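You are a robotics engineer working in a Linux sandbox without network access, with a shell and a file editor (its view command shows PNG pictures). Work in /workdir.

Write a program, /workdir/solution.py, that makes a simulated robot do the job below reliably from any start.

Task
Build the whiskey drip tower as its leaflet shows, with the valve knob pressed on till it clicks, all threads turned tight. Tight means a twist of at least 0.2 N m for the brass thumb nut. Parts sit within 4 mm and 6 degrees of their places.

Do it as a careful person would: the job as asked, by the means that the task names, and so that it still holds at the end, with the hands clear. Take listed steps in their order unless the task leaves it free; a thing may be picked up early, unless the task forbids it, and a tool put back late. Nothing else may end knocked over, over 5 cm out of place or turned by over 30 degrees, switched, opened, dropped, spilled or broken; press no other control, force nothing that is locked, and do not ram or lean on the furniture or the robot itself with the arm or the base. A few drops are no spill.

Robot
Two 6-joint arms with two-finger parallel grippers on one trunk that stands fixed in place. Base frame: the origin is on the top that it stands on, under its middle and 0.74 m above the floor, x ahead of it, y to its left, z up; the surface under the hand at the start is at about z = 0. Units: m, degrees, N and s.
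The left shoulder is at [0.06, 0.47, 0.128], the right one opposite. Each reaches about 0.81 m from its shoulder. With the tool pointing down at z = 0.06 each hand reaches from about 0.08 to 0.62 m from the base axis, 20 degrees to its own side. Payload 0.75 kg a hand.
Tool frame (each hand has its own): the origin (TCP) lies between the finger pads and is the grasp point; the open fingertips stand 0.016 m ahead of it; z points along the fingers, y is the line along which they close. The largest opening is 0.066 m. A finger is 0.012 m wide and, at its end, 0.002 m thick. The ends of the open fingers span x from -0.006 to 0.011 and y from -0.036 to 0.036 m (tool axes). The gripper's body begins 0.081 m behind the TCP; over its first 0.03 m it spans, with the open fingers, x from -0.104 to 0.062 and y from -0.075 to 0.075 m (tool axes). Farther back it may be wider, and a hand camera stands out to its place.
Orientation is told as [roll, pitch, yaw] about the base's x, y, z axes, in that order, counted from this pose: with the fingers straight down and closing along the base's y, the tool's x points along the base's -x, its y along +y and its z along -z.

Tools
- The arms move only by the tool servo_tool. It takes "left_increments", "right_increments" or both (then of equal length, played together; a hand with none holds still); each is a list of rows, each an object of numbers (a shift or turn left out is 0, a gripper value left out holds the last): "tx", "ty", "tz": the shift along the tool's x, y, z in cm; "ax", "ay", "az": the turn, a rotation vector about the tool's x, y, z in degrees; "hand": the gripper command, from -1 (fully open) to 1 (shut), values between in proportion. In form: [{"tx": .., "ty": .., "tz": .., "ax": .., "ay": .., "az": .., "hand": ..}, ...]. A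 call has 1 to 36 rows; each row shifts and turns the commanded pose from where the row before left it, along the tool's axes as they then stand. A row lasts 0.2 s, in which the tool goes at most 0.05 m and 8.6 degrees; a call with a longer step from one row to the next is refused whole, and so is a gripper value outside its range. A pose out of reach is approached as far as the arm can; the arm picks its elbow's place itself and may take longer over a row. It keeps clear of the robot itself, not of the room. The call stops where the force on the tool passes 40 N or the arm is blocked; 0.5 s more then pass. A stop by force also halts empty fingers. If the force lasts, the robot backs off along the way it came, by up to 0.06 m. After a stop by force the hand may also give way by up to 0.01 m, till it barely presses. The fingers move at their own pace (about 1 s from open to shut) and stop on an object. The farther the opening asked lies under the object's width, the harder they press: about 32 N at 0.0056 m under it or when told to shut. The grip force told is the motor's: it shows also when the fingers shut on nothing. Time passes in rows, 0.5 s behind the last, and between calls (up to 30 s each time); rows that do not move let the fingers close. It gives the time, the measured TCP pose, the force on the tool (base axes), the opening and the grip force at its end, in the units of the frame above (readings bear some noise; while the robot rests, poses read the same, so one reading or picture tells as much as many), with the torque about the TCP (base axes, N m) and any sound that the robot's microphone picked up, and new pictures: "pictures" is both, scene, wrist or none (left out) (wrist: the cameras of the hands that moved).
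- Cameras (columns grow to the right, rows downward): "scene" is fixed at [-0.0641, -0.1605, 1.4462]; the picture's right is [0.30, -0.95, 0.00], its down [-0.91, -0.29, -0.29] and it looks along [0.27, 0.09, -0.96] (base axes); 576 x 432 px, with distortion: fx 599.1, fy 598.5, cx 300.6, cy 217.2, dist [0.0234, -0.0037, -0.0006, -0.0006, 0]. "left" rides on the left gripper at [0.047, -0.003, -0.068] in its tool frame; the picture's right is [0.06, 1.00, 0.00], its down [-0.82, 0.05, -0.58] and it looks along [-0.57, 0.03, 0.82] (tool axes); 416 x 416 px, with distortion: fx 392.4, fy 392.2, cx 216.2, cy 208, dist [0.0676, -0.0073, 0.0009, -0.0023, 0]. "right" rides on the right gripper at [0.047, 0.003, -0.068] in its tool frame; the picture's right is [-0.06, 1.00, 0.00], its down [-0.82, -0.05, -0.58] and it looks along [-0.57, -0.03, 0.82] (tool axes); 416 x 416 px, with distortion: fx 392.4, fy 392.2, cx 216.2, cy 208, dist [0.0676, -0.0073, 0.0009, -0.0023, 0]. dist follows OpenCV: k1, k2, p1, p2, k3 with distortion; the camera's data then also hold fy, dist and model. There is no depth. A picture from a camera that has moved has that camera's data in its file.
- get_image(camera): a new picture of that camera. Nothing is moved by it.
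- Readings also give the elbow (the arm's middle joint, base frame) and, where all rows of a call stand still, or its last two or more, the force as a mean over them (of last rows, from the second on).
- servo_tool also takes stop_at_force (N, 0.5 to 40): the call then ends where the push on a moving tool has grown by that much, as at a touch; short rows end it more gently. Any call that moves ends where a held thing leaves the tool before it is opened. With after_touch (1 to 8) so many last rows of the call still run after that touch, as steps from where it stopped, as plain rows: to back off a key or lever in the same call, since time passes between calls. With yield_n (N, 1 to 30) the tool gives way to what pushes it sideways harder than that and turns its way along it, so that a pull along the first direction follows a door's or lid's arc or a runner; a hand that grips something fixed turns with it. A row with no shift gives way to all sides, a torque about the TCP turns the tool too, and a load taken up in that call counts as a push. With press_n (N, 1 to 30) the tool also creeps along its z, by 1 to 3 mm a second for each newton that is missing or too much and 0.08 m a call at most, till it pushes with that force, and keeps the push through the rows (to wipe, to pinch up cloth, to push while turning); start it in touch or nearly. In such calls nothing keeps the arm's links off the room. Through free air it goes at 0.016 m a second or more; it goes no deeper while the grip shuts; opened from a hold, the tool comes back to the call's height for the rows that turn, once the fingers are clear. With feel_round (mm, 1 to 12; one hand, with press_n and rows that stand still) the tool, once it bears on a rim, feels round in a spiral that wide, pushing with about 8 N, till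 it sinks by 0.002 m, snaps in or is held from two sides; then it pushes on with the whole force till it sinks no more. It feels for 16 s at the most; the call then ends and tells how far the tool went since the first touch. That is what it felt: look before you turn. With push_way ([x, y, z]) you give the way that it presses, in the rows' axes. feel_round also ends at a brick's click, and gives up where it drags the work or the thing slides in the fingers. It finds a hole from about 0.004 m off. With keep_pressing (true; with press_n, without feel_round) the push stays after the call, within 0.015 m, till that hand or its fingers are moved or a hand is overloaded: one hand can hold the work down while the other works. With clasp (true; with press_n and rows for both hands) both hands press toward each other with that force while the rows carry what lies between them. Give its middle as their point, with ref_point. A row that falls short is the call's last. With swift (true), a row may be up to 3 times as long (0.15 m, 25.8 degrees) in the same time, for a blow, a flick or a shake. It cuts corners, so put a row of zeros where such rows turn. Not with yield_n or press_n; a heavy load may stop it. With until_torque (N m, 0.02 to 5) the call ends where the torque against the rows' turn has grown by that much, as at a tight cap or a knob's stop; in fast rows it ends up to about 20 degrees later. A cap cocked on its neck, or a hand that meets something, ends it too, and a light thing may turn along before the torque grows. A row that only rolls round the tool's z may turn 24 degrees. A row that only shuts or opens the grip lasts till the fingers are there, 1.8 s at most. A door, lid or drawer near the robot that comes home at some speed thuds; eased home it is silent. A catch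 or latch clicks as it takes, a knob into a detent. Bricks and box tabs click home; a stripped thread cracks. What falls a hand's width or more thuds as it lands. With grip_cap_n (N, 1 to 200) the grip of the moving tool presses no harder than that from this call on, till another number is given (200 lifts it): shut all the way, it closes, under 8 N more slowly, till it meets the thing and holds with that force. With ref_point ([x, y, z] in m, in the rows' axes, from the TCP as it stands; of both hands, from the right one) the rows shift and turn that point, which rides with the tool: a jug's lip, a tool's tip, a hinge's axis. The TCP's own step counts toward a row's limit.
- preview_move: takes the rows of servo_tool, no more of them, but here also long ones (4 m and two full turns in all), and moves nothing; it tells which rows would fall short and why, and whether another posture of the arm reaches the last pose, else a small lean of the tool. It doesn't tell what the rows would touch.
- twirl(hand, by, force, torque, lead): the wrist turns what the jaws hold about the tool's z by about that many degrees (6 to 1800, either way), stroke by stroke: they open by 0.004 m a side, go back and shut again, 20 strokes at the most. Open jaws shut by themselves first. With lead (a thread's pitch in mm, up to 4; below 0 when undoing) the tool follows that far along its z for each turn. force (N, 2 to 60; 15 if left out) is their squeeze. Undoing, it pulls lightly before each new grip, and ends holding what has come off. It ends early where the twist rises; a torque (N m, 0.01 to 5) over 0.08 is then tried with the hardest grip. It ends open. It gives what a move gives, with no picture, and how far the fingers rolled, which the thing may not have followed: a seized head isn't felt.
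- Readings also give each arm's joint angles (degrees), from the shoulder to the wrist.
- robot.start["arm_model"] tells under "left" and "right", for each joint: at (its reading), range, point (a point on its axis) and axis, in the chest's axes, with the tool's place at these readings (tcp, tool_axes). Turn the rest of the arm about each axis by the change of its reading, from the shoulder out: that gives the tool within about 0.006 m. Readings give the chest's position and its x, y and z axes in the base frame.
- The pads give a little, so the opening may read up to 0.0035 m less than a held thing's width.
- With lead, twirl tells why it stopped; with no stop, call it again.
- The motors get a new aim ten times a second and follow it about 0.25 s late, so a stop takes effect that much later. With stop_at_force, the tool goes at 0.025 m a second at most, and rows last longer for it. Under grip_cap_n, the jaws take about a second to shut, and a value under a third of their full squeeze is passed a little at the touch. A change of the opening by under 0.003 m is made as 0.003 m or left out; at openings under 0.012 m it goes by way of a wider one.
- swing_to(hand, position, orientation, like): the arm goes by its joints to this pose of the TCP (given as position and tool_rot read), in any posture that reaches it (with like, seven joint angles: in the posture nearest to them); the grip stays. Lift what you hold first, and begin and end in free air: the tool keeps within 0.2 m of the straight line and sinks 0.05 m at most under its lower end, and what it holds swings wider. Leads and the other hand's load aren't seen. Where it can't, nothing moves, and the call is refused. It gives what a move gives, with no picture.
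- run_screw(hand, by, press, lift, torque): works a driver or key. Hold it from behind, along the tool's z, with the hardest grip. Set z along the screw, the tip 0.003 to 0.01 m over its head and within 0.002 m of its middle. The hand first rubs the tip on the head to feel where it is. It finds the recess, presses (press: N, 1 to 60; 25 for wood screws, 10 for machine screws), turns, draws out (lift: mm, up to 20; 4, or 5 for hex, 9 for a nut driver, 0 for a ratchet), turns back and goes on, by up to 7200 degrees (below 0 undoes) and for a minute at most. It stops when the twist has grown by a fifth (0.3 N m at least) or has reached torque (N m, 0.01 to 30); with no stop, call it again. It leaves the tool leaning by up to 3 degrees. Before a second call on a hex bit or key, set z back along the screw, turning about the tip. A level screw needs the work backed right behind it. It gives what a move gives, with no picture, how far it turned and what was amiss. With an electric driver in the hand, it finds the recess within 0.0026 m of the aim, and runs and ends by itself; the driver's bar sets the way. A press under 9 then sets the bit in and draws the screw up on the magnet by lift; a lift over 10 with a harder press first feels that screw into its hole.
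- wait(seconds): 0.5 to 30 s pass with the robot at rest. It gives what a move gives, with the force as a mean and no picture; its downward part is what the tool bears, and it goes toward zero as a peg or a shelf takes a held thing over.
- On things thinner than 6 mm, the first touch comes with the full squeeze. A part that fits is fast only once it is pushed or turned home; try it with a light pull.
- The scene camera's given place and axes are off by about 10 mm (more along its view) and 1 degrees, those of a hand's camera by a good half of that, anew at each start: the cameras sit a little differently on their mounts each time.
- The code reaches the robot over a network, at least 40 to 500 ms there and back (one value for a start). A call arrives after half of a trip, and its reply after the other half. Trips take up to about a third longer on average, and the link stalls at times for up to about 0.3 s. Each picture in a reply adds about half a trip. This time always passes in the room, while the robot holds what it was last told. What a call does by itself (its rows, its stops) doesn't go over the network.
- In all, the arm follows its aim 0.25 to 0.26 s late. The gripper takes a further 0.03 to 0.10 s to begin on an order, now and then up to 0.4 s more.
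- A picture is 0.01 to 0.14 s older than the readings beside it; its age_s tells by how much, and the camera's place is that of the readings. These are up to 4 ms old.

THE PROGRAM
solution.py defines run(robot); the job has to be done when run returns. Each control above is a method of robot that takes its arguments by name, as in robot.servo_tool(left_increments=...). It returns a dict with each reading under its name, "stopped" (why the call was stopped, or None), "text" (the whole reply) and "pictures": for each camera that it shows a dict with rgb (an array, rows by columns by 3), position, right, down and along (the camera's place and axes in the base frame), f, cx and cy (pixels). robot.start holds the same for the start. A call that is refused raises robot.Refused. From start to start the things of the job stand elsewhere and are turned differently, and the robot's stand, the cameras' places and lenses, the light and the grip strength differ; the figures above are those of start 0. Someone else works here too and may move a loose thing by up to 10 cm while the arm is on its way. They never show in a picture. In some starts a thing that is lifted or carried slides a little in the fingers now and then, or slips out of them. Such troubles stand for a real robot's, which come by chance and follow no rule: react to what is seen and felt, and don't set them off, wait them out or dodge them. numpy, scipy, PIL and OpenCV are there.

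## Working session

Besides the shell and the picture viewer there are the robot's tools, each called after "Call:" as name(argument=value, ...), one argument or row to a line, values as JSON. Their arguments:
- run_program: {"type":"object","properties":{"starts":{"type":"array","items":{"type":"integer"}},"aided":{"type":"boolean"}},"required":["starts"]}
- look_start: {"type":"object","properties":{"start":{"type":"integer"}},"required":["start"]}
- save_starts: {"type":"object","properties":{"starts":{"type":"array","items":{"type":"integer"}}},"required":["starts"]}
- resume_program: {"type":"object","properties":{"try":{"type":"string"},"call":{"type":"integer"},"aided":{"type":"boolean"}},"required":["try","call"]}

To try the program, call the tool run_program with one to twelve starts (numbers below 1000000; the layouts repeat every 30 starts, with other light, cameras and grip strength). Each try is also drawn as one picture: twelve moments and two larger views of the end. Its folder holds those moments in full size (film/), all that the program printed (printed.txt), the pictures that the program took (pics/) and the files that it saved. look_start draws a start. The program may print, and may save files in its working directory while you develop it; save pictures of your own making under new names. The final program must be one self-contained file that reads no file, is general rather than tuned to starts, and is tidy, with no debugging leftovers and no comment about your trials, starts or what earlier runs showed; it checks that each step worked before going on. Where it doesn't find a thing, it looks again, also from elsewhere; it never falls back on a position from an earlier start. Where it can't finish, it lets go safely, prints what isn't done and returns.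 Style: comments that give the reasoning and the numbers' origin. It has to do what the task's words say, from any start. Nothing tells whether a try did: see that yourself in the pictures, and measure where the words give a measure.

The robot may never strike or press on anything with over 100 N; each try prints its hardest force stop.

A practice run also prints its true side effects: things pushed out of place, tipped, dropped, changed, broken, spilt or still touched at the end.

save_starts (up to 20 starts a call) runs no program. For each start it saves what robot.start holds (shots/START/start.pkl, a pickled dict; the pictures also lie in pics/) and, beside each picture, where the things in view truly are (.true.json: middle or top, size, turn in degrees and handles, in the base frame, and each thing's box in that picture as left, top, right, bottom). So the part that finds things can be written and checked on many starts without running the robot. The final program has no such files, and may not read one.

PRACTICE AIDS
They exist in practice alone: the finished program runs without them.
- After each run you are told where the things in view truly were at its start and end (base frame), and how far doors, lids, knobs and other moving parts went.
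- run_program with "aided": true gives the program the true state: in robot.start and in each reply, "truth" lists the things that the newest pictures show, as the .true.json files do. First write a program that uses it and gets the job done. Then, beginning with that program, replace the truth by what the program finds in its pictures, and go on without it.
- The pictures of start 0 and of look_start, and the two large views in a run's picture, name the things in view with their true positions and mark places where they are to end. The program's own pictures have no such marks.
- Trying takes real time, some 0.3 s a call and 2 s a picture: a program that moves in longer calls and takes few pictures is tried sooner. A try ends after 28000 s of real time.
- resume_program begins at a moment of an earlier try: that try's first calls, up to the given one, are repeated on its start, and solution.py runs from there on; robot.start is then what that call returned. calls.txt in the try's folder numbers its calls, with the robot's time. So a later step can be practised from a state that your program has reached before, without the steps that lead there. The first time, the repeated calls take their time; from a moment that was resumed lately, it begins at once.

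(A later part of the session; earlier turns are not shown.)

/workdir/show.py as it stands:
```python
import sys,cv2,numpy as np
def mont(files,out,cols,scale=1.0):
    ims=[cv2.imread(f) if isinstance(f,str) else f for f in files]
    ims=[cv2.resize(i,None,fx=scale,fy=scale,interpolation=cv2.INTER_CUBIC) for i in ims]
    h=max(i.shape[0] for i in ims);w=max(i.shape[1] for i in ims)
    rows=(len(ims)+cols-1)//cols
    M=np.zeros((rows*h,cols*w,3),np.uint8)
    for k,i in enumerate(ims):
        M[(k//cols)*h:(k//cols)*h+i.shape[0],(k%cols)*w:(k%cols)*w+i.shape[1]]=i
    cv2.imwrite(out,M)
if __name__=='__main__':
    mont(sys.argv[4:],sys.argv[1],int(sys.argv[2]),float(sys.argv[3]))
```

```bash
cd /workdir; cat > geo.py <<'E'
import numpy as np,cv2,pickle,json
def K(p): return np.array([[p['f'],0,p['cx']],[0,p.get('fy',p['f']),p['cy']],[0,0,1.]])
def Rc(p):
    R=np.array([p['right'],p['down'],p['along']],float).T
    u,_,v=np.linalg.svd(R);return u@v
def ray(p,uv):
    n=cv2.undistortPoints(np.array(uv,float).reshape(-1,1,2),K(p),np.array(p['dist'],float)).reshape(-1,2)
    return np.c_[n,np.ones(len(n))]@Rc(p).T
def onz(p,uv,z):
    d=ray(p,uv);o=np.array(p['position']);return o+d*((z-o[2])/d[:,2])[:,None]
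def proj(p,X):
    X=(np.array(X,float).reshape(-1,3)-p['position'])@Rc(p)
    return cv2.projectPoints(X,np.zeros(3),np.zeros(3),K(p),np.array(p['dist'],float))[0].reshape(-1,2)
def load(s): return pickle.load(open(f'shots/{s}/start.pkl','rb'))
E
python3 -c "
from geo import *
d=load(0);p=d['pictures']['scene']
print(onz(p,[[255,118],[407,168]],0))
for z in (.15,.2,.25): print(onz(p,[[266,15],[444,67]],z))
print('table',onz(p,[[132,18],[556,142],[4,287]],0))
for s in range(40):
    d=load(s);p=d['pictures']['scene']
    print(s,p['position'],p['along'],p['f'],d['left_position'],d['right_position'],d['pictures']['left']['f'],d['pictures']['right']['f'],d['pictures']['left']['dist'][0])
"
python3 show.py v/b.png 4 0.8 shots/{10..29}/pics/000_scene.png
```

```text
[[ 0.57600372  0.16929653  0.        ]
 [ 0.56028895 -0.25076373  0.        ]]
[[ 0.78622597  0.20009137  0.15      ]
 [ 0.77782403 -0.26010168  0.15      ]]
[[ 0.75342525  0.18618181  0.2       ]
 [ 0.74534741 -0.25625962  0.2       ]]
[[ 0.72062452  0.17227225  0.25      ]
 [ 0.71287078 -0.25241755  0.25      ]]
table [[ 0.76139813  0.59389908  0.        ]
 [ 0.7474028  -0.60224978  0.        ]
 [-0.03499466  0.60177448  0.        ]]
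0 [-0.0641 -0.1605  1.4462] [ 0.2746  0.0871 -0.9576] 599.1 [0.3306, 0.1217, 0.2212] [0.3, -0.1857, 0.2703] 392.4 392.4 0.0676
1 [-0.0089  0.0467  1.0903] [ 0.2345 -0.0988 -0.9671] 506.8 [0.2882, 0.0082, 0.2217] [0.2953, -0.2966, 0.2906] 392.4 392.4 0.0676
2 [-0.3892  0.6349  0.4982] [ 0.6793 -0.6263 -0.3825] 565.6 [0.3995, 0.118, 0.2212] [0.3367, -0.2468, 0.2669] 392.4 392.4 0.0676
3 [0.0706 0.0623 1.1172] [ 0.2394 -0.0871 -0.967 ] 447.6 [0.4019, 0.1099, 0.2208] [0.3062, -0.1737, 0.2436] 392.4 392.4 0.0676
4 [-0.063   0.8269  0.4527] [ 0.427  -0.8012 -0.4192] 599.1 [0.3373, 0.1014, 0.2575] [0.3324, -0.2527, 0.2624] 392.4 392.4 0.0676
5 [-0.2873  0.602   0.4804] [ 0.6908 -0.6218 -0.3691] 524.1 [0.3925, 0.1384, 0.2217] [0.3522, -0.2241, 0.2223] 392.4 392.4 0.0676
6 [-0.1186 -0.2639  1.4377] [ 0.3337  0.1462 -0.9313] 599.1 [0.3195, 0.1477, 0.2229] [0.3144, -0.158, 0.2451] 392.4 392.4 0.0676
7 [-0.1228 -0.0557  1.495 ] [ 0.293   0.0318 -0.9556] 599.1 [0.3337, 0.1146, 0.2635] [0.3162, -0.1562, 0.271] 392.4 392.4 0.0676
8 [-0.0708 -0.1141  1.0819] [ 0.3143  0.0426 -0.9484] 549.0 [0.3986, 0.1221, 0.2481] [0.3021, -0.1818, 0.2588] 392.4 392.4 0.0676
9 [-0.3508  0.6022  0.4086] [ 0.7281 -0.6126 -0.3075] 579.2 [0.3354, 0.1078, 0.2551] [0.3641, -0.2687, 0.2557] 392.4 392.4 0.0676
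10 [ 0.0611 -0.3058  1.0707] [ 0.2383  0.2651 -0.9343] 527.4 [0.282, 0.0588, 0.2674] [0.3004, -0.1854, 0.265] 392.4 392.4 0.0676
11 [-0.075 -0.188  1.496] [ 0.2214  0.0835 -0.9716] 599.1 [0.3307, 0.1219, 0.223] [0.323, -0.1409, 0.2228] 392.4 392.4 0.0676
12 [-0.478   0.9066  0.5294] [ 0.6167 -0.7233 -0.3105] 599.1 [0.3457, 0.0691, 0.2219] [0.3172, -0.273, 0.2988] 392.4 392.4 0.0676
13 [-0.0672  0.8383  0.4251] [ 0.3818 -0.8547 -0.3518] 597.1 [0.3314, 0.1187, 0.2226] [0.3578, -0.2126, 0.2233] 392.4 392.4 0.0676
14 [-0.4601  1.0363  0.5673] [ 0.613  -0.7057 -0.3551] 599.1 [0.33, 0.1226, 0.2225] [0.3065, -0.1754, 0.2686] 392.4 392.4 0.0676
15 [-0.7672  1.3494  1.5688] [ 0.4444 -0.5965 -0.6684] 599.1 [0.3228, 0.1419, 0.2231] [0.317, -0.1547, 0.2477] 392.4 392.4 0.0676
16 [-0.2927  0.6753  0.4234] [ 0.6545 -0.6894 -0.3104] 519.5 [0.3448, 0.0718, 0.2212] [0.2857, -0.2082, 0.2792] 392.4 392.4 0.0676
17 [-0.0032 -0.4684  0.9453] [ 0.3234  0.3957 -0.8595] 502.3 [0.333, 0.1146, 0.2226] [0.3078, -0.1727, 0.2863] 392.4 392.4 0.0676
18 [-0.3647  0.6284  0.4698] [ 0.6897 -0.6208 -0.3726] 452.6 [0.3275, 0.1301, 0.2214] [0.3265, -0.132, 0.222] 392.4 392.4 0.0676
19 [-0.2202  0.7408  0.3921] [ 0.612  -0.7428 -0.2716] 590.0 [0.3909, 0.1437, 0.2218] [0.3592, -0.2118, 0.2222] 392.4 392.4 0.0676
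20 [ 0.0921 -0.1622  1.1278] [ 0.2269  0.0958 -0.9692] 494.8 [0.3282, 0.1277, 0.2219] [0.3237, -0.1401, 0.2223] 392.4 392.4 0.0676
21 [-0.0827 -0.0035  0.6416] [ 0.5351 -0.0241 -0.8445] 260.2 [0.3477, 0.0576, 0.2217] [0.3604, -0.2095, 0.2235] 392.4 392.4 0.0676
22 [-0.0084  0.1468  1.1847] [ 0.2654 -0.0859 -0.9603] 523.7 [0.3338, 0.1113, 0.2228] [0.2718, -0.0958, 0.2691] 392.4 392.4 0.0676
23 [ 0.087  -0.1086  1.1065] [ 0.2268  0.0584 -0.9722] 510.7 [0.2824, 0.0566, 0.267] [0.3139, -0.1597, 0.2226] 392.4 392.4 0.0676
24 [-0.0469 -0.1606  1.071 ] [ 0.2872  0.1315 -0.9488] 500.0 [0.3641, 0.2604, 0.2223] [0.3339, -0.1126, 0.2215] 392.4 392.4 0.0676
25 [-0.5065  0.9877  0.6086] [ 0.5801 -0.7324 -0.3563] 599.1 [0.3241, 0.138, 0.2508] [0.3141, -0.1597, 0.2218] 392.4 392.4 0.0676
26 [-0.0736 -0.0052  1.4321] [ 0.2762 -0.0126 -0.961 ] 599.1 [0.2788, 0.0725, 0.2723] [0.3299, -0.125, 0.2677] 392.4 392.4 0.0676
27 [-0.972   1.5866  0.8609] [ 0.5987 -0.7302 -0.3292] 599.1 [0.3242, 0.1388, 0.2218] [0.3658, -0.199, 0.2224] 392.4 392.4 0.0676
28 [ 0.063  -0.0975  1.1019] [ 0.2251  0.012  -0.9743] 514.4 [0.341, 0.0934, 0.2266] [0.3208, -0.145, 0.2225] 392.4 392.4 0.0676
29 [-0.4543  0.6446  0.4287] [ 0.6718 -0.664  -0.3282] 599.1 [0.3313, 0.1197, 0.2215] [0.3668, -0.1985, 0.2222] 392.4 392.4 0.0676
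30 [-0.1062  0.8456  0.4469] [ 0.4394 -0.8187 -0.3698] 599.1 [0.3191, 0.1502, 0.2222] [0.3263, -0.1339, 0.2214] 392.4 392.4 0.0676
31 [-0.5035  0.7653  1.4481] [ 0.4413 -0.4378 -0.7833] 599.1 [0.286, 0.0393, 0.2591] [0.3177, -0.3429, 0.2866] 392.4 392.4 0.0676
32 [-0.0571  0.8555  0.4757] [ 0.375  -0.8335 -0.4057] 599.1 [0.3448, 0.0709, 0.2212] [0.3789, -0.2346, 0.2224] 392.4 392.4 0.0676
33 [-0.2705  1.0331  0.6671] [ 0.466  -0.7808 -0.4161] 599.1 [0.2868, 0.0305, 0.2609] [0.2906, -0.2001, 0.2971] 392.4 392.4 0.0676
34 [ 0.097  -0.1465  1.1217] [ 0.2216  0.0805 -0.9718] 461.7 [0.3509, 0.0379, 0.221] [0.2723, -0.2256, 0.303] 392.4 392.4 0.0676
35 [ 0.0795 -0.1906  1.0815] [ 0.2599  0.1068 -0.9597] 458.6 [0.3474, 0.056, 0.2213] [0.3745, -0.2658, 0.2226] 392.4 392.4 0.0676
36 [-7.010e-02 -2.000e-04  6.571e-01] [ 0.6809 -0.0019 -0.7324] 241.6 [0.3305, 0.1222, 0.2458] [0.3132, -0.1599, 0.223] 392.4 392.4 0.0676
37 [-0.0243 -0.2374  1.1211] [ 0.2918  0.1613 -0.9428] 500.0 [0.3915, 0.1417, 0.2213] [0.3704, -0.1899, 0.2216] 392.4 392.4 0.0676
38 [-0.4292  0.9972  0.6669] [ 0.526  -0.7413 -0.4168] 599.1 [0.3347, 0.1097, 0.2509] [0.319, -0.149, 0.2219] 392.4 392.4 0.0676
39 [-0.1857  0.113   1.371 ] [ 0.398  -0.1147 -0.9102] 599.1 [0.2766, 0.0812, 0.2733] [0.3298, -0.2563, 0.2649] 392.4 392.4 0.0676
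```

View /workdir/v/b.png

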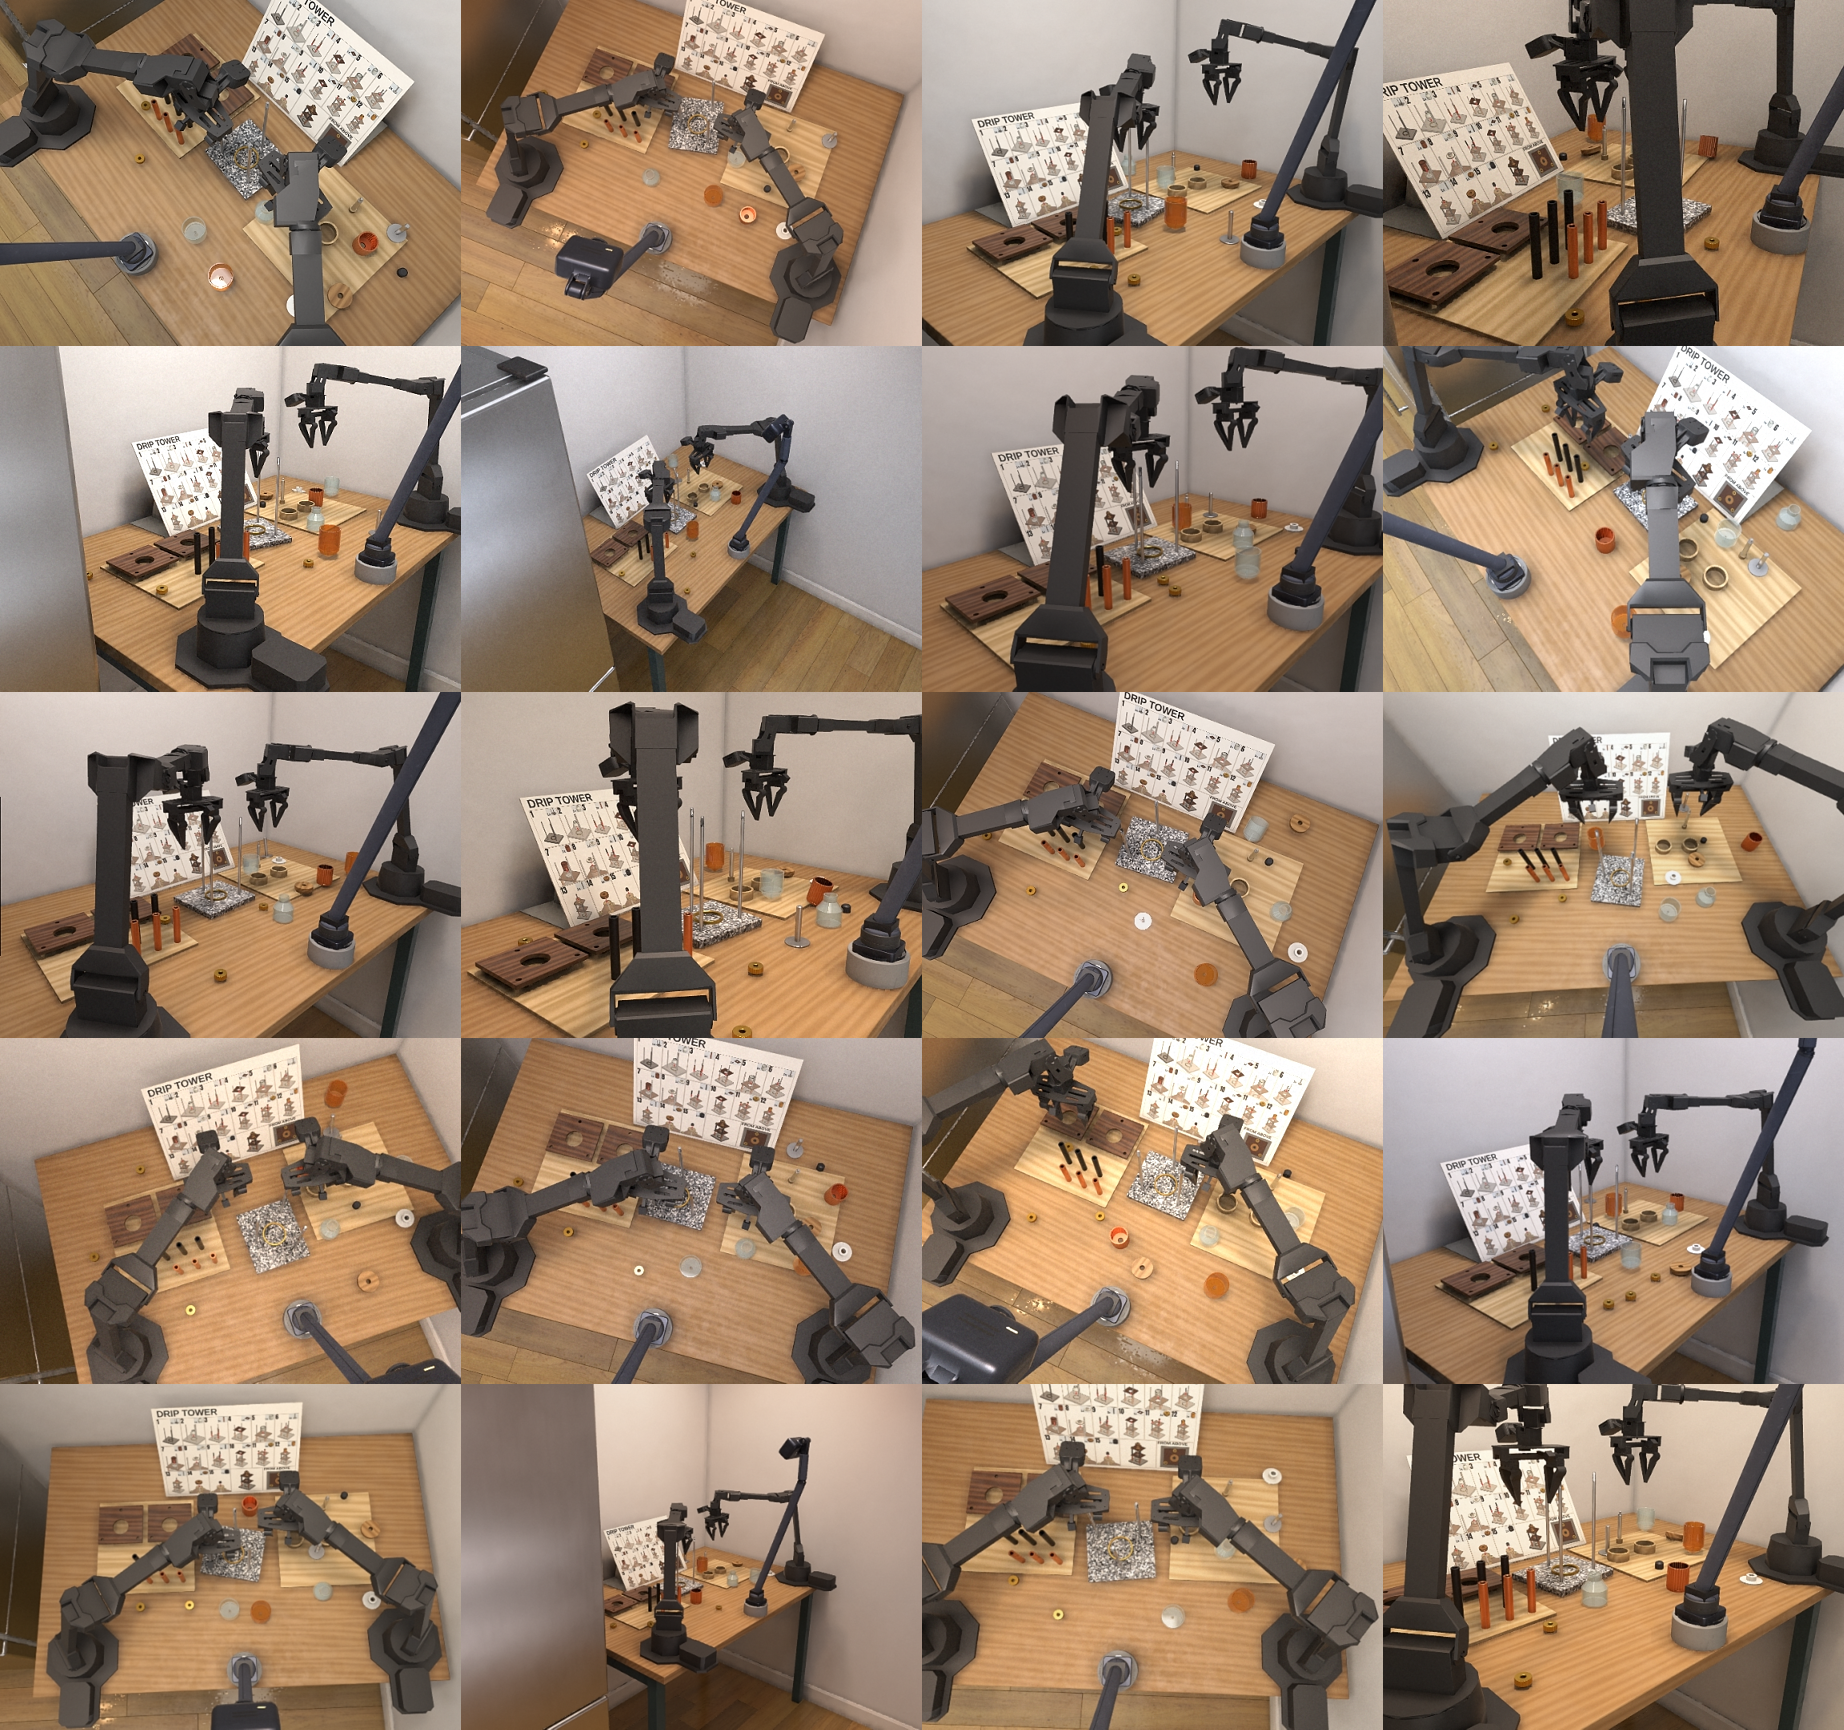

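```bash
cd /workdir; cat > lib0.py <<'E'
import numpy as np, pickle, os, sys, time
from scipy.spatial.transform import Rotation as Rot
R0=np.diag([-1.,1,-1])
def rpy(r,p,y): return Rot.from_euler('xyz',[r,p,y],degrees=True).as_matrix()@R0
def torpy(R): return Rot.from_matrix(R@R0).as_euler('xyz',degrees=True)
class B:
    def __init__(s,robot):
        s.r=robot;s.last=robot.start;s.n=0;s.log=[]
    def pose(s,h): return np.array(s.last[h+'_position']),rpy(*s.last[h+'_tool_rot'])
    def rows(s,h,p,R,v=0.04,w=8,hand=None):
        p0,Ra=s.pose(h)
        rv=Rot.from_matrix(Ra.T@R).as_rotvec()
        n=int(max(1,np.ceil(np.linalg.norm(p-p0)/v),np.ceil(np.degrees(np.linalg.norm(rv))/w)))
        out=[]
        for i in range(n):
            Ri=Ra@Rot.from_rotvec(rv*i/n).as_matrix()
            t=Ri.T@(p-p0)/n*100;a=np.degrees(rv)/n
            d=dict(tx=t[0],ty=t[1],tz=t[2],ax=a[0],ay=a[1],az=a[2])
            if hand is not None:d['hand']=hand
            out.append({k:float(x) for k,x in d.items()})
        return out
    def go(s,h,p,R,pic='none',v=0.04,hand=None,**k):
        p=np.array(p,float)
        s.last=r=s.r.servo_tool(**{h+'_increments':s.rows(h,p,R,v,hand=hand)},pictures=pic,**k)
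        q,Q=s.pose(h)
        print(h,'t',r['t'],'to',p.round(3),torpy(R).round(0),'err',((q-p)*1000).round(1),np.degrees(Rot.from_matrix(Q@R.T).as_rotvec()).round(1),r['stopped'],r[h+'_wrist_force'],r[h+'_joint angles'])
        if pic!='none': s.keep(r)
        return r
    def keep(s,r):
        s.log.append(r);pickle.dump(s.log,open('log.pkl','wb'))
E
cat > e1.py <<'E'
def run(robot):
    print(os.getcwd(),sys.version,os.cpu_count())
    b=B(robot)
    b.go('left',[.33,.2,.32],rpy(0,0,0))
    b.go('left',[.25,.35,.32],rpy(0,0,0))
    b.go('right',[.33,-.2,.32],rpy(0,0,0))
    print(b.last['text'])
    # leaflet plane
    up=np.array([.15,0,.25]);nrm=np.array([-.857,0,.515])
    for f,ys in ((.72,(-.18,-.04,.1)),(.45,(.1,-.04,-.18)),(.17,(-.18,-.04,.1))):
        for y in ys:
            c=np.array([.57,y,0])+up*f
            R=rpy(0,-12,0) if f>.3 else rpy(0,0,0)
            al=R@np.array([-.57,-.03,.82]);cam=c-al*(.2 if f>.3 else .2)
            p=cam-R@np.array([.047,.003,-.068])
            if f<.5: 
                R=rpy(0,10,0) if f>.3 else rpy(0,20,0)
                al=R@np.array([-.57,-.03,.82]);cam=c-al*.23
                p=cam-R@np.array([.047,.003,-.068])
                continue
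            b.go('right',p,R,'wrist')
    # lower rows from above the rods
    for y in (.08,-.04,-.16):
        b.go('right',[.5,y,.30],rpy(0,10,0),'wrist')
    b.go('right',[.45,-.16,.30],rpy(0,0,0),'both')
    print(b.last['text'])
    b.go('right',[.5,-.16,.17],rpy(0,0,0),'wrist')
    print([k for k in b.last])
E
cat lib0.py e1.py > solution.py
```

```text
(no output)
```

Call:
run_program(
  starts=[9],
  aided=true,
)

```text
start 9: the program ran to its end; ended at 11 s after 11 calls; force stops 0; side effects: none; picture: runs/004_start9/film.png
truly, at the start (base frame, m): tower foot middle [0.225, 0.007, 0.125], turned 2.0 degrees; catch flask middle [0.242, -0.35, 0.042], turned -155.0 degrees; short copper spacer middle [0.275, 0.175, 0.052], turned -90.0 degrees; long black spacer middle [0.325, 0.2, 0.062], turned -90.0 degrees; short copper spacer middle [0.275, 0.225, 0.052], turned -90.0 degrees; long black spacer middle [0.325, 0.25, 0.062], turned -90.0 degrees; short copper spacer middle [0.275, 0.275, 0.052], turned -90.0 degrees; long black spacer middle [0.325, 0.3, 0.062], turned -90.0 degrees; walnut tower deck middle [0.458, 0.366, 0.024], turned -90.0 degrees; walnut tower deck middle [0.458, 0.214, 0.024], turned -90.0 degrees; clear spice jar middle [0.449, -0.05, 0.035], turned 14.0 degrees; stem filter middle [0.44, -0.215, 0.047], turned -132.0 degrees; spice basket middle [0.612, -0.325, 0.028], turned -1.0 degrees; amber whiskey tank middle [0.276, -0.205, 0.049], turned -3.0 degrees; valve rod middle [0.49, -0.27, 0.057], turned -90.0 degrees; tank lid middle [0.453, -0.431, 0.015], turned 54.0 degrees
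truly, at the end (base frame, m): tower foot middle [0.225, 0.007, 0.125], turned 2.0 degrees; catch flask middle [0.242, -0.35, 0.042], turned -155.0 degrees; short copper spacer middle [0.275, 0.175, 0.052], turned -90.0 degrees; long black spacer middle [0.325, 0.2, 0.062], turned -90.0 degrees; short copper spacer middle [0.275, 0.225, 0.052], turned -90.0 degrees; long black spacer middle [0.325, 0.25, 0.062], turned -90.0 degrees; short copper spacer middle [0.275, 0.275, 0.052], turned -90.0 degrees; long black spacer middle [0.325, 0.3, 0.062], turned -90.0 degrees; walnut tower deck middle [0.458, 0.366, 0.024], turned -90.0 degrees; walnut tower deck middle [0.458, 0.214, 0.024], turned -90.0 degrees; clear spice jar middle [0.449, -0.05, 0.035], turned 14.0 degrees; stem filter middle [0.44, -0.215, 0.047], turned -132.0 degrees; spice basket middle [0.612, -0.325, 0.028], turned -1.0 degrees; amber whiskey tank middle [0.276, -0.205, 0.049], turned -3.0 degrees; valve rod middle [0.49, -0.27, 0.057], turned -90.0 degrees; tank lid middle [0.453, -0.431, 0.015], turned 54.0 degrees
 [ 0.1  5.3 -0.2] None [-3.4, -2.7, -1.6] [35.5, 40.7, 0.0, 16.9, -4.3, 116.8, 33.6]
right t 6.2 to [ 0.593 -0.037  0.26 ] [  0. -12.   0.] err [-105.2 -144.7   21.3] [ 0.5  4.6 -0.2] None [-0.6, -0.7, 0.5] [35.5, 42.7, 0.0, 12.6, -4.4, 118.5, 33.5]
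right t 7.0 to [0.593 0.103 0.26 ] [  0. -12.   0.] err [-105.4 -283.5   20.8] [ 0.5  4.6 -0.1] None [-0.1, -0.2, 1.2] [35.7, 42.8, 0.0, 12.3, -4.4, 118.4, 33.5]
right t 7.8 to [0.5  0.08 0.3 ] [ 0. 10.  0.] err [ -13.6 -259.2  -19.5] [  0.5 -17.4  -0.2] None [-0.7, -0.1, 1.1] [35.8, 42.8, 0.0, 12.5, -4.5, 118.4, 33.5]
right t 8.5 to [ 0.5  -0.04  0.3 ] [ 0. 10.  0.] err [ -13.9 -138.1  -21.6] [  0.3 -17.2  -0.1] None [-0.8, -0.8, -0.2] [35.9, 42.4, 0.0, 13.8, -4.4, 117.7, 33.7]
right t 9.3 to [ 0.5  -0.16  0.3 ] [ 0. 10.  0.] err [-14.  -18.1 -21.8] [  0.3 -17.1  -0.1] None [-1.0, -0.6, 0.4] [35.9, 42.6, 0.0, 13.5, -4.4, 118.0, 33.7]
right t 10.1 to [ 0.45 -0.16  0.3 ] [0. 0. 0.] err [ 34.2 -17.3 -28.5] [-0.1 -5.8 -0.1] None [3.3, 2.3, 0.6] [35.9, 41.8, 0.0, 16.3, -3.9, 117.2, 34.0]
t: 10.1
left_position: [0.2478, 0.3493, 0.3223]
left_tool_rot: [-0.4, -0.4, -0.1]
left_wrist_force: [2.0, -2.0, 1.6]
left_moment: [-0.03, -0.09, 0.03]
left_grip_width: 0.0659
left_grip_force: 0.0
left_joint angles: [32.6, -23.2, 0.0, 94.8, 0.2, 107.9, 32.5]
left_elbow: [0.0072, 0.5042, 0.427]
right_position: [0.4842, -0.1773, 0.2715]
right_tool_rot: [-0.1, -5.8, -0.1]
right_wrist_force: [3.3, 2.3, 0.6]
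right_moment: [-0.11, 0.06, -0.02]
right_grip_width: 0.0659
right_grip_force: 0.0
right_joint angles: [35.9, 41.8, 0.0, 16.3, -3.9, 117.2, 34.0]
right_elbow: [0.2581, -0.327, 0.3119]
right hand out of reach, approached as far as the arm can: row 1 (row 1: the arm is stretched; short by 0.019 m and 3.0 degrees)
right joints allow a turn about the tool's z of: [140.0, -210.0]
chest position: [0.0, -0.0002, 0.128]
chest axes: [[1.0, 0.0, 0.0], [0.0, 1.0, 0.0], [0.0, 0.0, 1.0]]
right t 11.4 to [ 0.5  -0.16  0.17] [0. 0. 0.] err [-3.6  0.4  8.7] [ 0.3 -0.8  0.3] None [0.1, 0.3, 2.1] [35.5, 40.0, 0.0, 38.6, -0.2, 100.6, 35.1]
['stopped', 'text', 't', 'left_position', 'left_tool_rot', 'left_wrist_force', 'left_moment', 'left_grip_width', 'left_grip_force', 'left_joint angles', 'left_elbow', 'right_position', 'right_tool_rot', 'right_wrist_force', 'right_moment', 'right_grip_width', 'right_grip_force', 'right_joint angles', 'right_elbow', "right joints allow a turn about the tool's z of", 'chest position', 'chest axes', 'truth', 'pictures']
```

```bash
cd /workdir; ls runs/004_start9 runs/004_start9/*/ | head -70; head -20 runs/004_start9/printed.txt; cat runs/004_start9/calls.txt | head; python3 -c "
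from geo import *
from scipy.spatial.transform import Rotation as Rot
np.set_printoptions(precision=4,suppress=True)
for s in (0,1,5):
  d=load(s)
  for h in ('left','right'):
    m=d['arm_model'][h]
    P=np.array(m['point']);A=np.array(m['axis']);T=np.array(m['tcp']);R=np.array(m['tool_axes']).T
    P=P.copy();A=A.copy()
    # unwind to zero
    for j in (6,5,4,3,1,0):
        Q=Rot.from_rotvec(-np.radians(m['at'][j])*A[j]).as_matrix()
        for k in range(j+1,7): P[k]=P[j]+Q@(P[k]-P[j]);A[k]=Q@A[k]
        T=P[j]+Q@(T-P[j]);R=Q@R
    print(h);print(np.c_[P,A]) if s==0 else print(P[3:].ravel());print(T,R.T.ravel())
"
```

```text
runs/004_start9:
calls.txt
film
film.png
log.pkl
pics
printed.txt
solution.py

runs/004_start9/film/:
00_0s.png
01_0s.png
02_5s.png
03_5s.png
04_5s.png
05_5s.png
06_10s.png
07_10s.png
08_10s.png
09_10s.png
10_11s.png
11_11s.png

runs/004_start9/pics/:
000_left.json
000_left.png
000_right.json
000_right.png
000_scene.json
000_scene.png
004_right.json
004_right.png
006_right.json
006_right.png
007_right.json
007_right.png
008_right.json
008_right.png
009_right.json
009_right.png
010_right.json
010_right.png
011_right.json
011_right.png
011_scene.json
011_scene.png
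012_right.json
012_right.png
/workdir/runs/004_start9 3.13.15 (main, Aug  5 2026, 12:25:43) [GCC 15.3.0] 2
left t 1.1 to [0.33 0.2  0.32] [0. 0. 0.] err [ 2.4  0.6 -0.8] [0.1 0.2 0.2] None [3.3, -4.2, 2.5] [44.7, 8.2, 0.0, 61.9, 0.1, 110.2, 44.8]
left t 2.7 to [0.25 0.35 0.32] [0. 0. 0.] err [-1.9 -1.3  2.5] [-0.5 -0.5 -0.1] None [1.5, -1.9, 2.3] [32.7, -23.1, 0.0, 94.7, 0.2, 107.8, 32.6]
right t 3.8 to [ 0.33 -0.2   0.32] [0. 0. 0.] err [ 1.2 -3.9  0. ] [ 0.  -0.1  0.2] None [-2.7, -3.7, -3.1] [44.5, 7.3, 0.0, 62.8, 0.0, 109.8, 44.2]
t: 3.8
left_position: [0.2478, 0.3493, 0.3223]
left_tool_rot: [-0.4, -0.4, -0.1]
left_wrist_force: [3.0, -1.8, 2.6]
left_moment: [-0.01, -0.13, 0.03]
left_grip_width: 0.0659
left_grip_force: 0.0
left_joint angles: [32.6, -23.2, 0.0, 94.8, 0.2, 107.8, 32.5]
left_elbow: [0.0072, 0.5042, 0.427]
right_position: [0.3312, -0.2039, 0.32]
right_tool_rot: [0.0, -0.1, 0.2]
right_wrist_force: [-2.7, -3.7, -3.1]
right_moment: [-0.01, -0.06, -0.03]
right_grip_width: 0.0659
right_grip_force: 0.0
right_joint angles: [44.5, 7.3, 0.0, 62.8, 0.0, 109.8, 44.2]
1 1.1 s servo_tool
2 2.7 s servo_tool
3 3.8 s servo_tool
4 5.4 s servo_tool
5 6.2 s servo_tool
6 7.0 s servo_tool
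7 7.8 s servo_tool
8 8.5 s servo_tool
9 9.3 s servo_tool
10 10.1 s servo_tool
left
[[ 0.06    0.47   -0.048   0.      0.     -1.    ]
 [ 0.06    0.47    0.     -0.0001  1.      0.    ]
 [ 0.06    0.47    0.      0.      0.      0.    ]
 [ 0.1195  0.4701  0.3001 -0.0001  1.     -0.    ]
 [ 0.1196  0.47    0.5001  0.      0.     -1.    ]
 [ 0.1196  0.47    0.6001  0.      1.     -0.    ]
 [ 0.1196  0.4699  0.7048 -0.     -0.0001 -1.    ]]
[0.1195 0.47   0.7998] [ 1.     -0.0008  0.0007  0.0007  1.     -0.0001 -0.0008  0.0001  1.    ]
right
[[ 0.06   -0.47   -0.048   0.      0.      1.    ]
 [ 0.06   -0.47   -0.     -0.      1.      0.    ]
 [ 0.06   -0.47   -0.      0.      0.      0.    ]
 [ 0.1195 -0.47    0.3001 -0.      1.      0.    ]
 [ 0.1195 -0.47    0.5    -0.0001 -0.      1.    ]
 [ 0.1195 -0.47    0.6     0.      1.      0.    ]
 [ 0.1195 -0.47    0.7047 -0.0002  0.      1.    ]]
[ 0.1194 -0.47    0.7997] [ 1.      0.0006  0.001  -0.0006  1.     -0.     -0.001   0.      1.    ]
left
[0.1195 0.47   0.3    0.1195 0.47   0.5001 0.1195 0.47   0.6    0.1195
 0.47   0.7047]
[0.1194 0.47   0.7997] [ 1.     -0.0008  0.0007  0.0008  1.      0.0001 -0.0008 -0.0001  1.    ]
right
[ 0.1195 -0.47    0.3001  0.1196 -0.47    0.5001  0.1196 -0.47    0.6001
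  0.1196 -0.47    0.7048]
[ 0.1195 -0.47    0.7998] [ 1.      0.0009  0.0007 -0.0009  1.     -0.     -0.0007  0.0001  1.    ]
left
[0.1196 0.47   0.3    0.1196 0.47   0.5    0.1195 0.47   0.6    0.1196
 0.47   0.7049]
[0.1195 0.47   0.7998] [ 1.     -0.0007  0.0009  0.0006  1.      0.     -0.0008 -0.0001  1.    ]
right
[ 0.1196 -0.47    0.3001  0.1196 -0.47    0.5     0.1196 -0.47    0.6
  0.1196 -0.47    0.7048]
[ 0.1195 -0.47    0.7998] [ 1.      0.0006  0.001  -0.0006  1.      0.     -0.001  -0.0001  1.    ]
```

```bash
cd /workdir; cat > kin.py <<'E'
SIDE={'left':-1.,'right':1.}
LIM=np.array([[-175,175],[-104,70],[2,178],[-175,175],[-105,126],[-175,175]],float)
def rz(a): c,s=np.cos(a),np.sin(a);return np.array([[c,-s,0],[s,c,0],[0,0,1.]])
def ry(a): c,s=np.cos(a),np.sin(a);return np.array([[c,0,s],[0,1.,0],[-s,0,c]])
def rx(a): c,s=np.cos(a),np.sin(a);return np.array([[1.,0,0],[0,c,-s],[0,s,c]])
def fk(h,q):
    s=SIDE[h];q=np.radians(q);S=np.array([.06,-.47*s,.128])
    A=rz(s*q[0])@ry(q[1]);E=S+A@[.05955,0,.3];A=A@ry(q[2]);W=E+A@[0,0,.3]
    A=A@rz(s*q[3])@ry(q[4])@rz(s*q[5])
    return W+A@[0,0,.1997],A,E,W
def ik(h,p,R):
    s=SIDE[h];S=np.array([.06,-.47*s,.128]);W=p-R[:,2]*.1997-S
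    L1=np.hypot(.05955,.3);off=np.arctan2(.05955,.3);d=np.linalg.norm(W)
    c=(d*d-L1*L1-.09)/(2*L1*.3)
    if abs(c)>1: return None
    e=np.arccos(c);az=np.arctan2(W[1],W[0])
    q2=np.arctan2(np.hypot(W[0],W[1]),W[2])-np.arctan2(.3*np.sin(e),L1+.3*np.cos(e))-off
    M=(rz(az)@ry(q2+e+off)).T@R
    out=[]
    for sg in (1,-1):
        q6=sg*np.arccos(np.clip(M[2,2],-1,1));q5=np.arctan2(sg*M[1,2],sg*M[0,2]);q7=np.arctan2(sg*M[2,1],-sg*M[2,0])
        out.append(np.degrees([s*az,q2,e+off,s*q5,q6,s*q7]))
    return out
E
cat > e1.py <<'E'
def look(h,c,al,dist,updir):
    # tool pose so that camera looks along al at c
    al=np.array(al,float);al/=np.linalg.norm(al)
    dn=np.array(updir,float);dn-=al*(dn@al);dn/=np.linalg.norm(dn)
    C=np.c_[np.cross(dn,al),dn,al]
    sg=1 if h=='left' else -1
    T=np.array([[.06*sg,1,0],[-.82,.05*sg,-.58],[-.57,.03*sg,.82]]).T
    u,_,v=np.linalg.svd(T);T=u@v
    R=C@T.T
    return np.array(c)-al*dist-R@np.array([.047,-.003*sg,-.068]),R
def run(robot):
    b=B(robot)
    b.go('left',[.33,.2,.32],rpy(0,0,0))
    b.go('left',[.25,.35,.32],rpy(0,0,0))
    b.go('right',[.33,-.2,.32],rpy(0,0,0))
    up=np.array([.15,0,.25])
    for h,ys in (('right',(-.2,-.12,-.05)),('left',(.12,.05,-.02))):
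      for f in (.72,.45,.2):
        for y in ys:
            c=np.array([.57,y,0])+up*f
            sg=1 if h=='right' else -1
            for dist in np.arange(.17,.4,.01):
                p,R=look(h,c,[.9,.3*sg,-.25 if f>.3 else -.45],dist,[0,0,1])
                q=ik(h,p,R)
                if q is not None and q[0][2]>22: break
            print(h,f,y,dist,q)
            if robot: b.go(h,p,R,'wrist')
      b.go(h,[.35,-.25*sg,.3],rpy(0,0,0))
E
cat lib0.py kin.py e1.py > solution.py; python3 -c "
from solution import *
print(fk('right',[35.9, 41.8,  16.3, -3.9, 117.2, 34.0]))
print(ik('right',np.array([0.4842, -0.1773, 0.2715]),rpy(-.1,-5.8,-.1)))
print(ik('left',np.array([0.2478, 0.3493, 0.3223]),rpy(-0.4, -0.4, -0.1)))
"
```

```text
(array([ 0.48440919, -0.17769258,  0.271803  ]), array([[-9.94889949e-01,  5.25118076e-04,  1.00963919e-01],
       [ 3.66019385e-04,  9.99998662e-01, -1.59431574e-03],
       [-1.00964621e-01, -1.54921396e-03, -9.94888811e-01]]), array([ 0.25793597, -0.32671825,  0.31195079]), array([ 0.4642467 , -0.17737419,  0.47048229]))
[array([ 35.95786102,  41.62017   ,  16.72043684,  -3.91767732,
       116.96954549,  34.14264549]), array([  35.95786102,   41.62017   ,   16.72043684,  176.08232268,
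       -116.96954549, -145.85735451])]
[array([ 32.61969918, -23.17595043,  94.76204012,   0.12844205,
       107.86155269,  32.55828769]), array([  32.61969918,  -23.17595043,   94.76204012, -179.87155795,
       -107.86155269, -147.44171231])]
```

Call:
run_program(
  starts=[9],
  aided=true,
)

```text
start 9: the program ran to its end; ended at 33 s after 23 calls; force stops 0; side effects: none; picture: runs/005_start9/film.png
truly, at the start (base frame, m): tower foot middle [0.225, 0.007, 0.125], turned 2.0 degrees; catch flask middle [0.242, -0.35, 0.042], turned -155.0 degrees; short copper spacer middle [0.275, 0.175, 0.052], turned -90.0 degrees; long black spacer middle [0.325, 0.2, 0.062], turned -90.0 degrees; short copper spacer middle [0.275, 0.225, 0.052], turned -90.0 degrees; long black spacer middle [0.325, 0.25, 0.062], turned -90.0 degrees; short copper spacer middle [0.275, 0.275, 0.052], turned -90.0 degrees; long black spacer middle [0.325, 0.3, 0.062], turned -90.0 degrees; walnut tower deck middle [0.458, 0.366, 0.024], turned -90.0 degrees; walnut tower deck middle [0.458, 0.214, 0.024], turned -90.0 degrees; clear spice jar middle [0.449, -0.05, 0.035], turned 14.0 degrees; stem filter middle [0.44, -0.215, 0.047], turned -132.0 degrees; spice basket middle [0.612, -0.325, 0.028], turned -1.0 degrees; amber whiskey tank middle [0.276, -0.205, 0.049], turned -3.0 degrees; valve rod middle [0.49, -0.27, 0.057], turned -90.0 degrees; tank lid middle [0.453, -0.431, 0.015], turned 54.0 degrees
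truly, at the end (base frame, m): tower foot middle [0.225, 0.007, 0.125], turned 2.0 degrees; catch flask middle [0.242, -0.35, 0.042], turned -155.0 degrees; short copper spacer middle [0.275, 0.175, 0.052], turned -90.0 degrees; long black spacer middle [0.325, 0.2, 0.062], turned -90.0 degrees; short copper spacer middle [0.275, 0.225, 0.052], turned -90.0 degrees; long black spacer middle [0.325, 0.25, 0.062], turned -90.0 degrees; short copper spacer middle [0.275, 0.275, 0.052], turned -90.0 degrees; long black spacer middle [0.325, 0.3, 0.062], turned -90.0 degrees; walnut tower deck middle [0.458, 0.366, 0.024], turned -90.0 degrees; walnut tower deck middle [0.458, 0.214, 0.024], turned -90.0 degrees; clear spice jar middle [0.449, -0.05, 0.035], turned 14.0 degrees; stem filter middle [0.44, -0.215, 0.047], turned -132.0 degrees; spice basket middle [0.612, -0.325, 0.028], turned -1.0 degrees; amber whiskey tank middle [0.276, -0.205, 0.049], turned -3.0 degrees; valve rod middle [0.49, -0.27, 0.057], turned -90.0 degrees; tank lid middle [0.453, -0.431, 0.015], turned 54.0 degrees
 None [-5.9, 6.9, -2.9] [47.7, 48.8, 0.0, 24.7, -19.7, 71.2, 26.3]
left 0.45 0.12 0.17 [array([ 36.99519671,  25.37000212,  81.43749628, -20.50452231,
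        36.28775685,  27.78058472]), array([  36.99519671,   25.37000212,   81.43749628,  159.49547769,
        -36.28775685, -152.21941528])]
left t 24.9 to [0.557 0.147 0.134] [  3. -40. -23.] err [ 5.9  0.4 -9. ] [0.3 0.8 1.1] None [6.0, -4.5, -0.8] [36.7, 27.2, 0.0, 79.9, -20.8, 37.1, 28.7]
left 0.45 0.05 0.17 [array([ 43.23113842,  34.66463993,  65.71915986, -22.87818633,
        44.49871341,  32.81242467]), array([  43.23113842,   34.66463993,   65.71915986,  157.12181367,
        -44.49871341, -147.18757533])]
left t 25.9 to [0.557 0.077 0.134] [  3. -40. -23.] err [-8.9  1.3 10.4] [-0.1 -0.6 -0.8] None [-4.8, 4.8, -1.0] [43.7, 32.2, 0.0, 68.2, -23.2, 43.9, 32.8]
left 0.45 -0.02 0.17 [array([ 48.41064983,  48.82390103,  40.00796977, -22.70199184,
        57.14477001,  33.19365197]), array([  48.41064983,   48.82390103,   40.00796977,  157.29800816,
        -57.14477001, -146.80634803])]
left t 26.9 to [0.557 0.007 0.134] [  3. -40. -23.] err [ 2.5 -0.8  1.4] [ 0.2 -0.5  0. ] None [-7.0, 7.6, -2.1] [48.4, 49.6, 0.0, 38.4, -23.0, 57.7, 32.8]
left 0.2 0.12 0.17 [array([ 38.34834595,  27.79588099,  82.68715181, -14.60724955,
        42.38813268,  25.00305361]), array([  38.34834595,   27.79588099,   82.68715181,  165.39275045,
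        -42.38813268, -154.99694639])]
left t 28.2 to [0.525 0.145 0.087] [  2. -30. -22.] err [  3.5  -0.3 -11.5] [0.1 0.8 0.7] None [5.4, -4.2, -0.6] [38.1, 29.6, 0.0, 81.7, -14.3, 42.5, 25.4]
left 0.2 0.05 0.17 [array([ 44.40913611,  37.0870153 ,  66.55768399, -16.40512054,
        50.52785975,  30.18637766]), array([  44.40913611,   37.0870153 ,   66.55768399,  163.59487946,
        -50.52785975, -149.81362234])]
left t 29.2 to [0.525 0.075 0.087] [  2. -30. -22.] err [-3.9  0.6  6.6] [-0.4 -0.5 -0.7] None [-4.8, 5.5, -1.5] [44.5, 35.5, 0.0, 68.2, -16.3, 49.7, 29.8]
left 0.2 -0.02 0.17 [array([ 49.43215724,  51.25400164,  40.40401805, -16.63023143,
        63.43140821,  31.82375853]), array([  49.43215724,   51.25400164,   40.40401805,  163.36976857,
        -63.43140821, -148.17624147])]
left t 30.4 to [0.525 0.005 0.087] [  2. -30. -22.] err [1.5 2.4 2.2] [-0.  -0.3 -0.1] None [-6.0, 8.2, -1.6] [49.2, 50.7, 0.0, 41.1, -16.7, 63.0, 31.5]
left t 33.0 to [0.35 0.25 0.3 ] [0. 0. 0.] err [ 0.9 -1.2 -2. ] [0.3 0.  0.1] None [3.4, -2.9, 1.3] [37.4, 3.0, 0.0, 72.8, -0.3, 104.3, 37.4]
```

```bash
cd /workdir; python3 -c "
import glob,cv2
from show import mont
f=sorted(glob.glob('runs/005_start9/pics/*.png'));f=[x for x in f if '000_' not in x];print(f)
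im=[cv2.rotate(cv2.imread(x),cv2.ROTATE_180) for x in f]
mont(im[:9],'v/a.png',3,1.5);mont(im[9:],'v/b.png',3,1.5)"
```

```text
['runs/005_start9/pics/004_right.png', 'runs/005_start9/pics/006_right.png', 'runs/005_start9/pics/007_right.png', 'runs/005_start9/pics/008_right.png', 'runs/005_start9/pics/009_right.png', 'runs/005_start9/pics/011_right.png', 'runs/005_start9/pics/012_right.png', 'runs/005_start9/pics/013_right.png', 'runs/005_start9/pics/014_right.png', 'runs/005_start9/pics/017_left.png', 'runs/005_start9/pics/018_left.png', 'runs/005_start9/pics/019_left.png', 'runs/005_start9/pics/020_left.png', 'runs/005_start9/pics/022_left.png', 'runs/005_start9/pics/023_left.png', 'runs/005_start9/pics/024_left.png', 'runs/005_start9/pics/025_left.png', 'runs/005_start9/pics/026_left.png']
```

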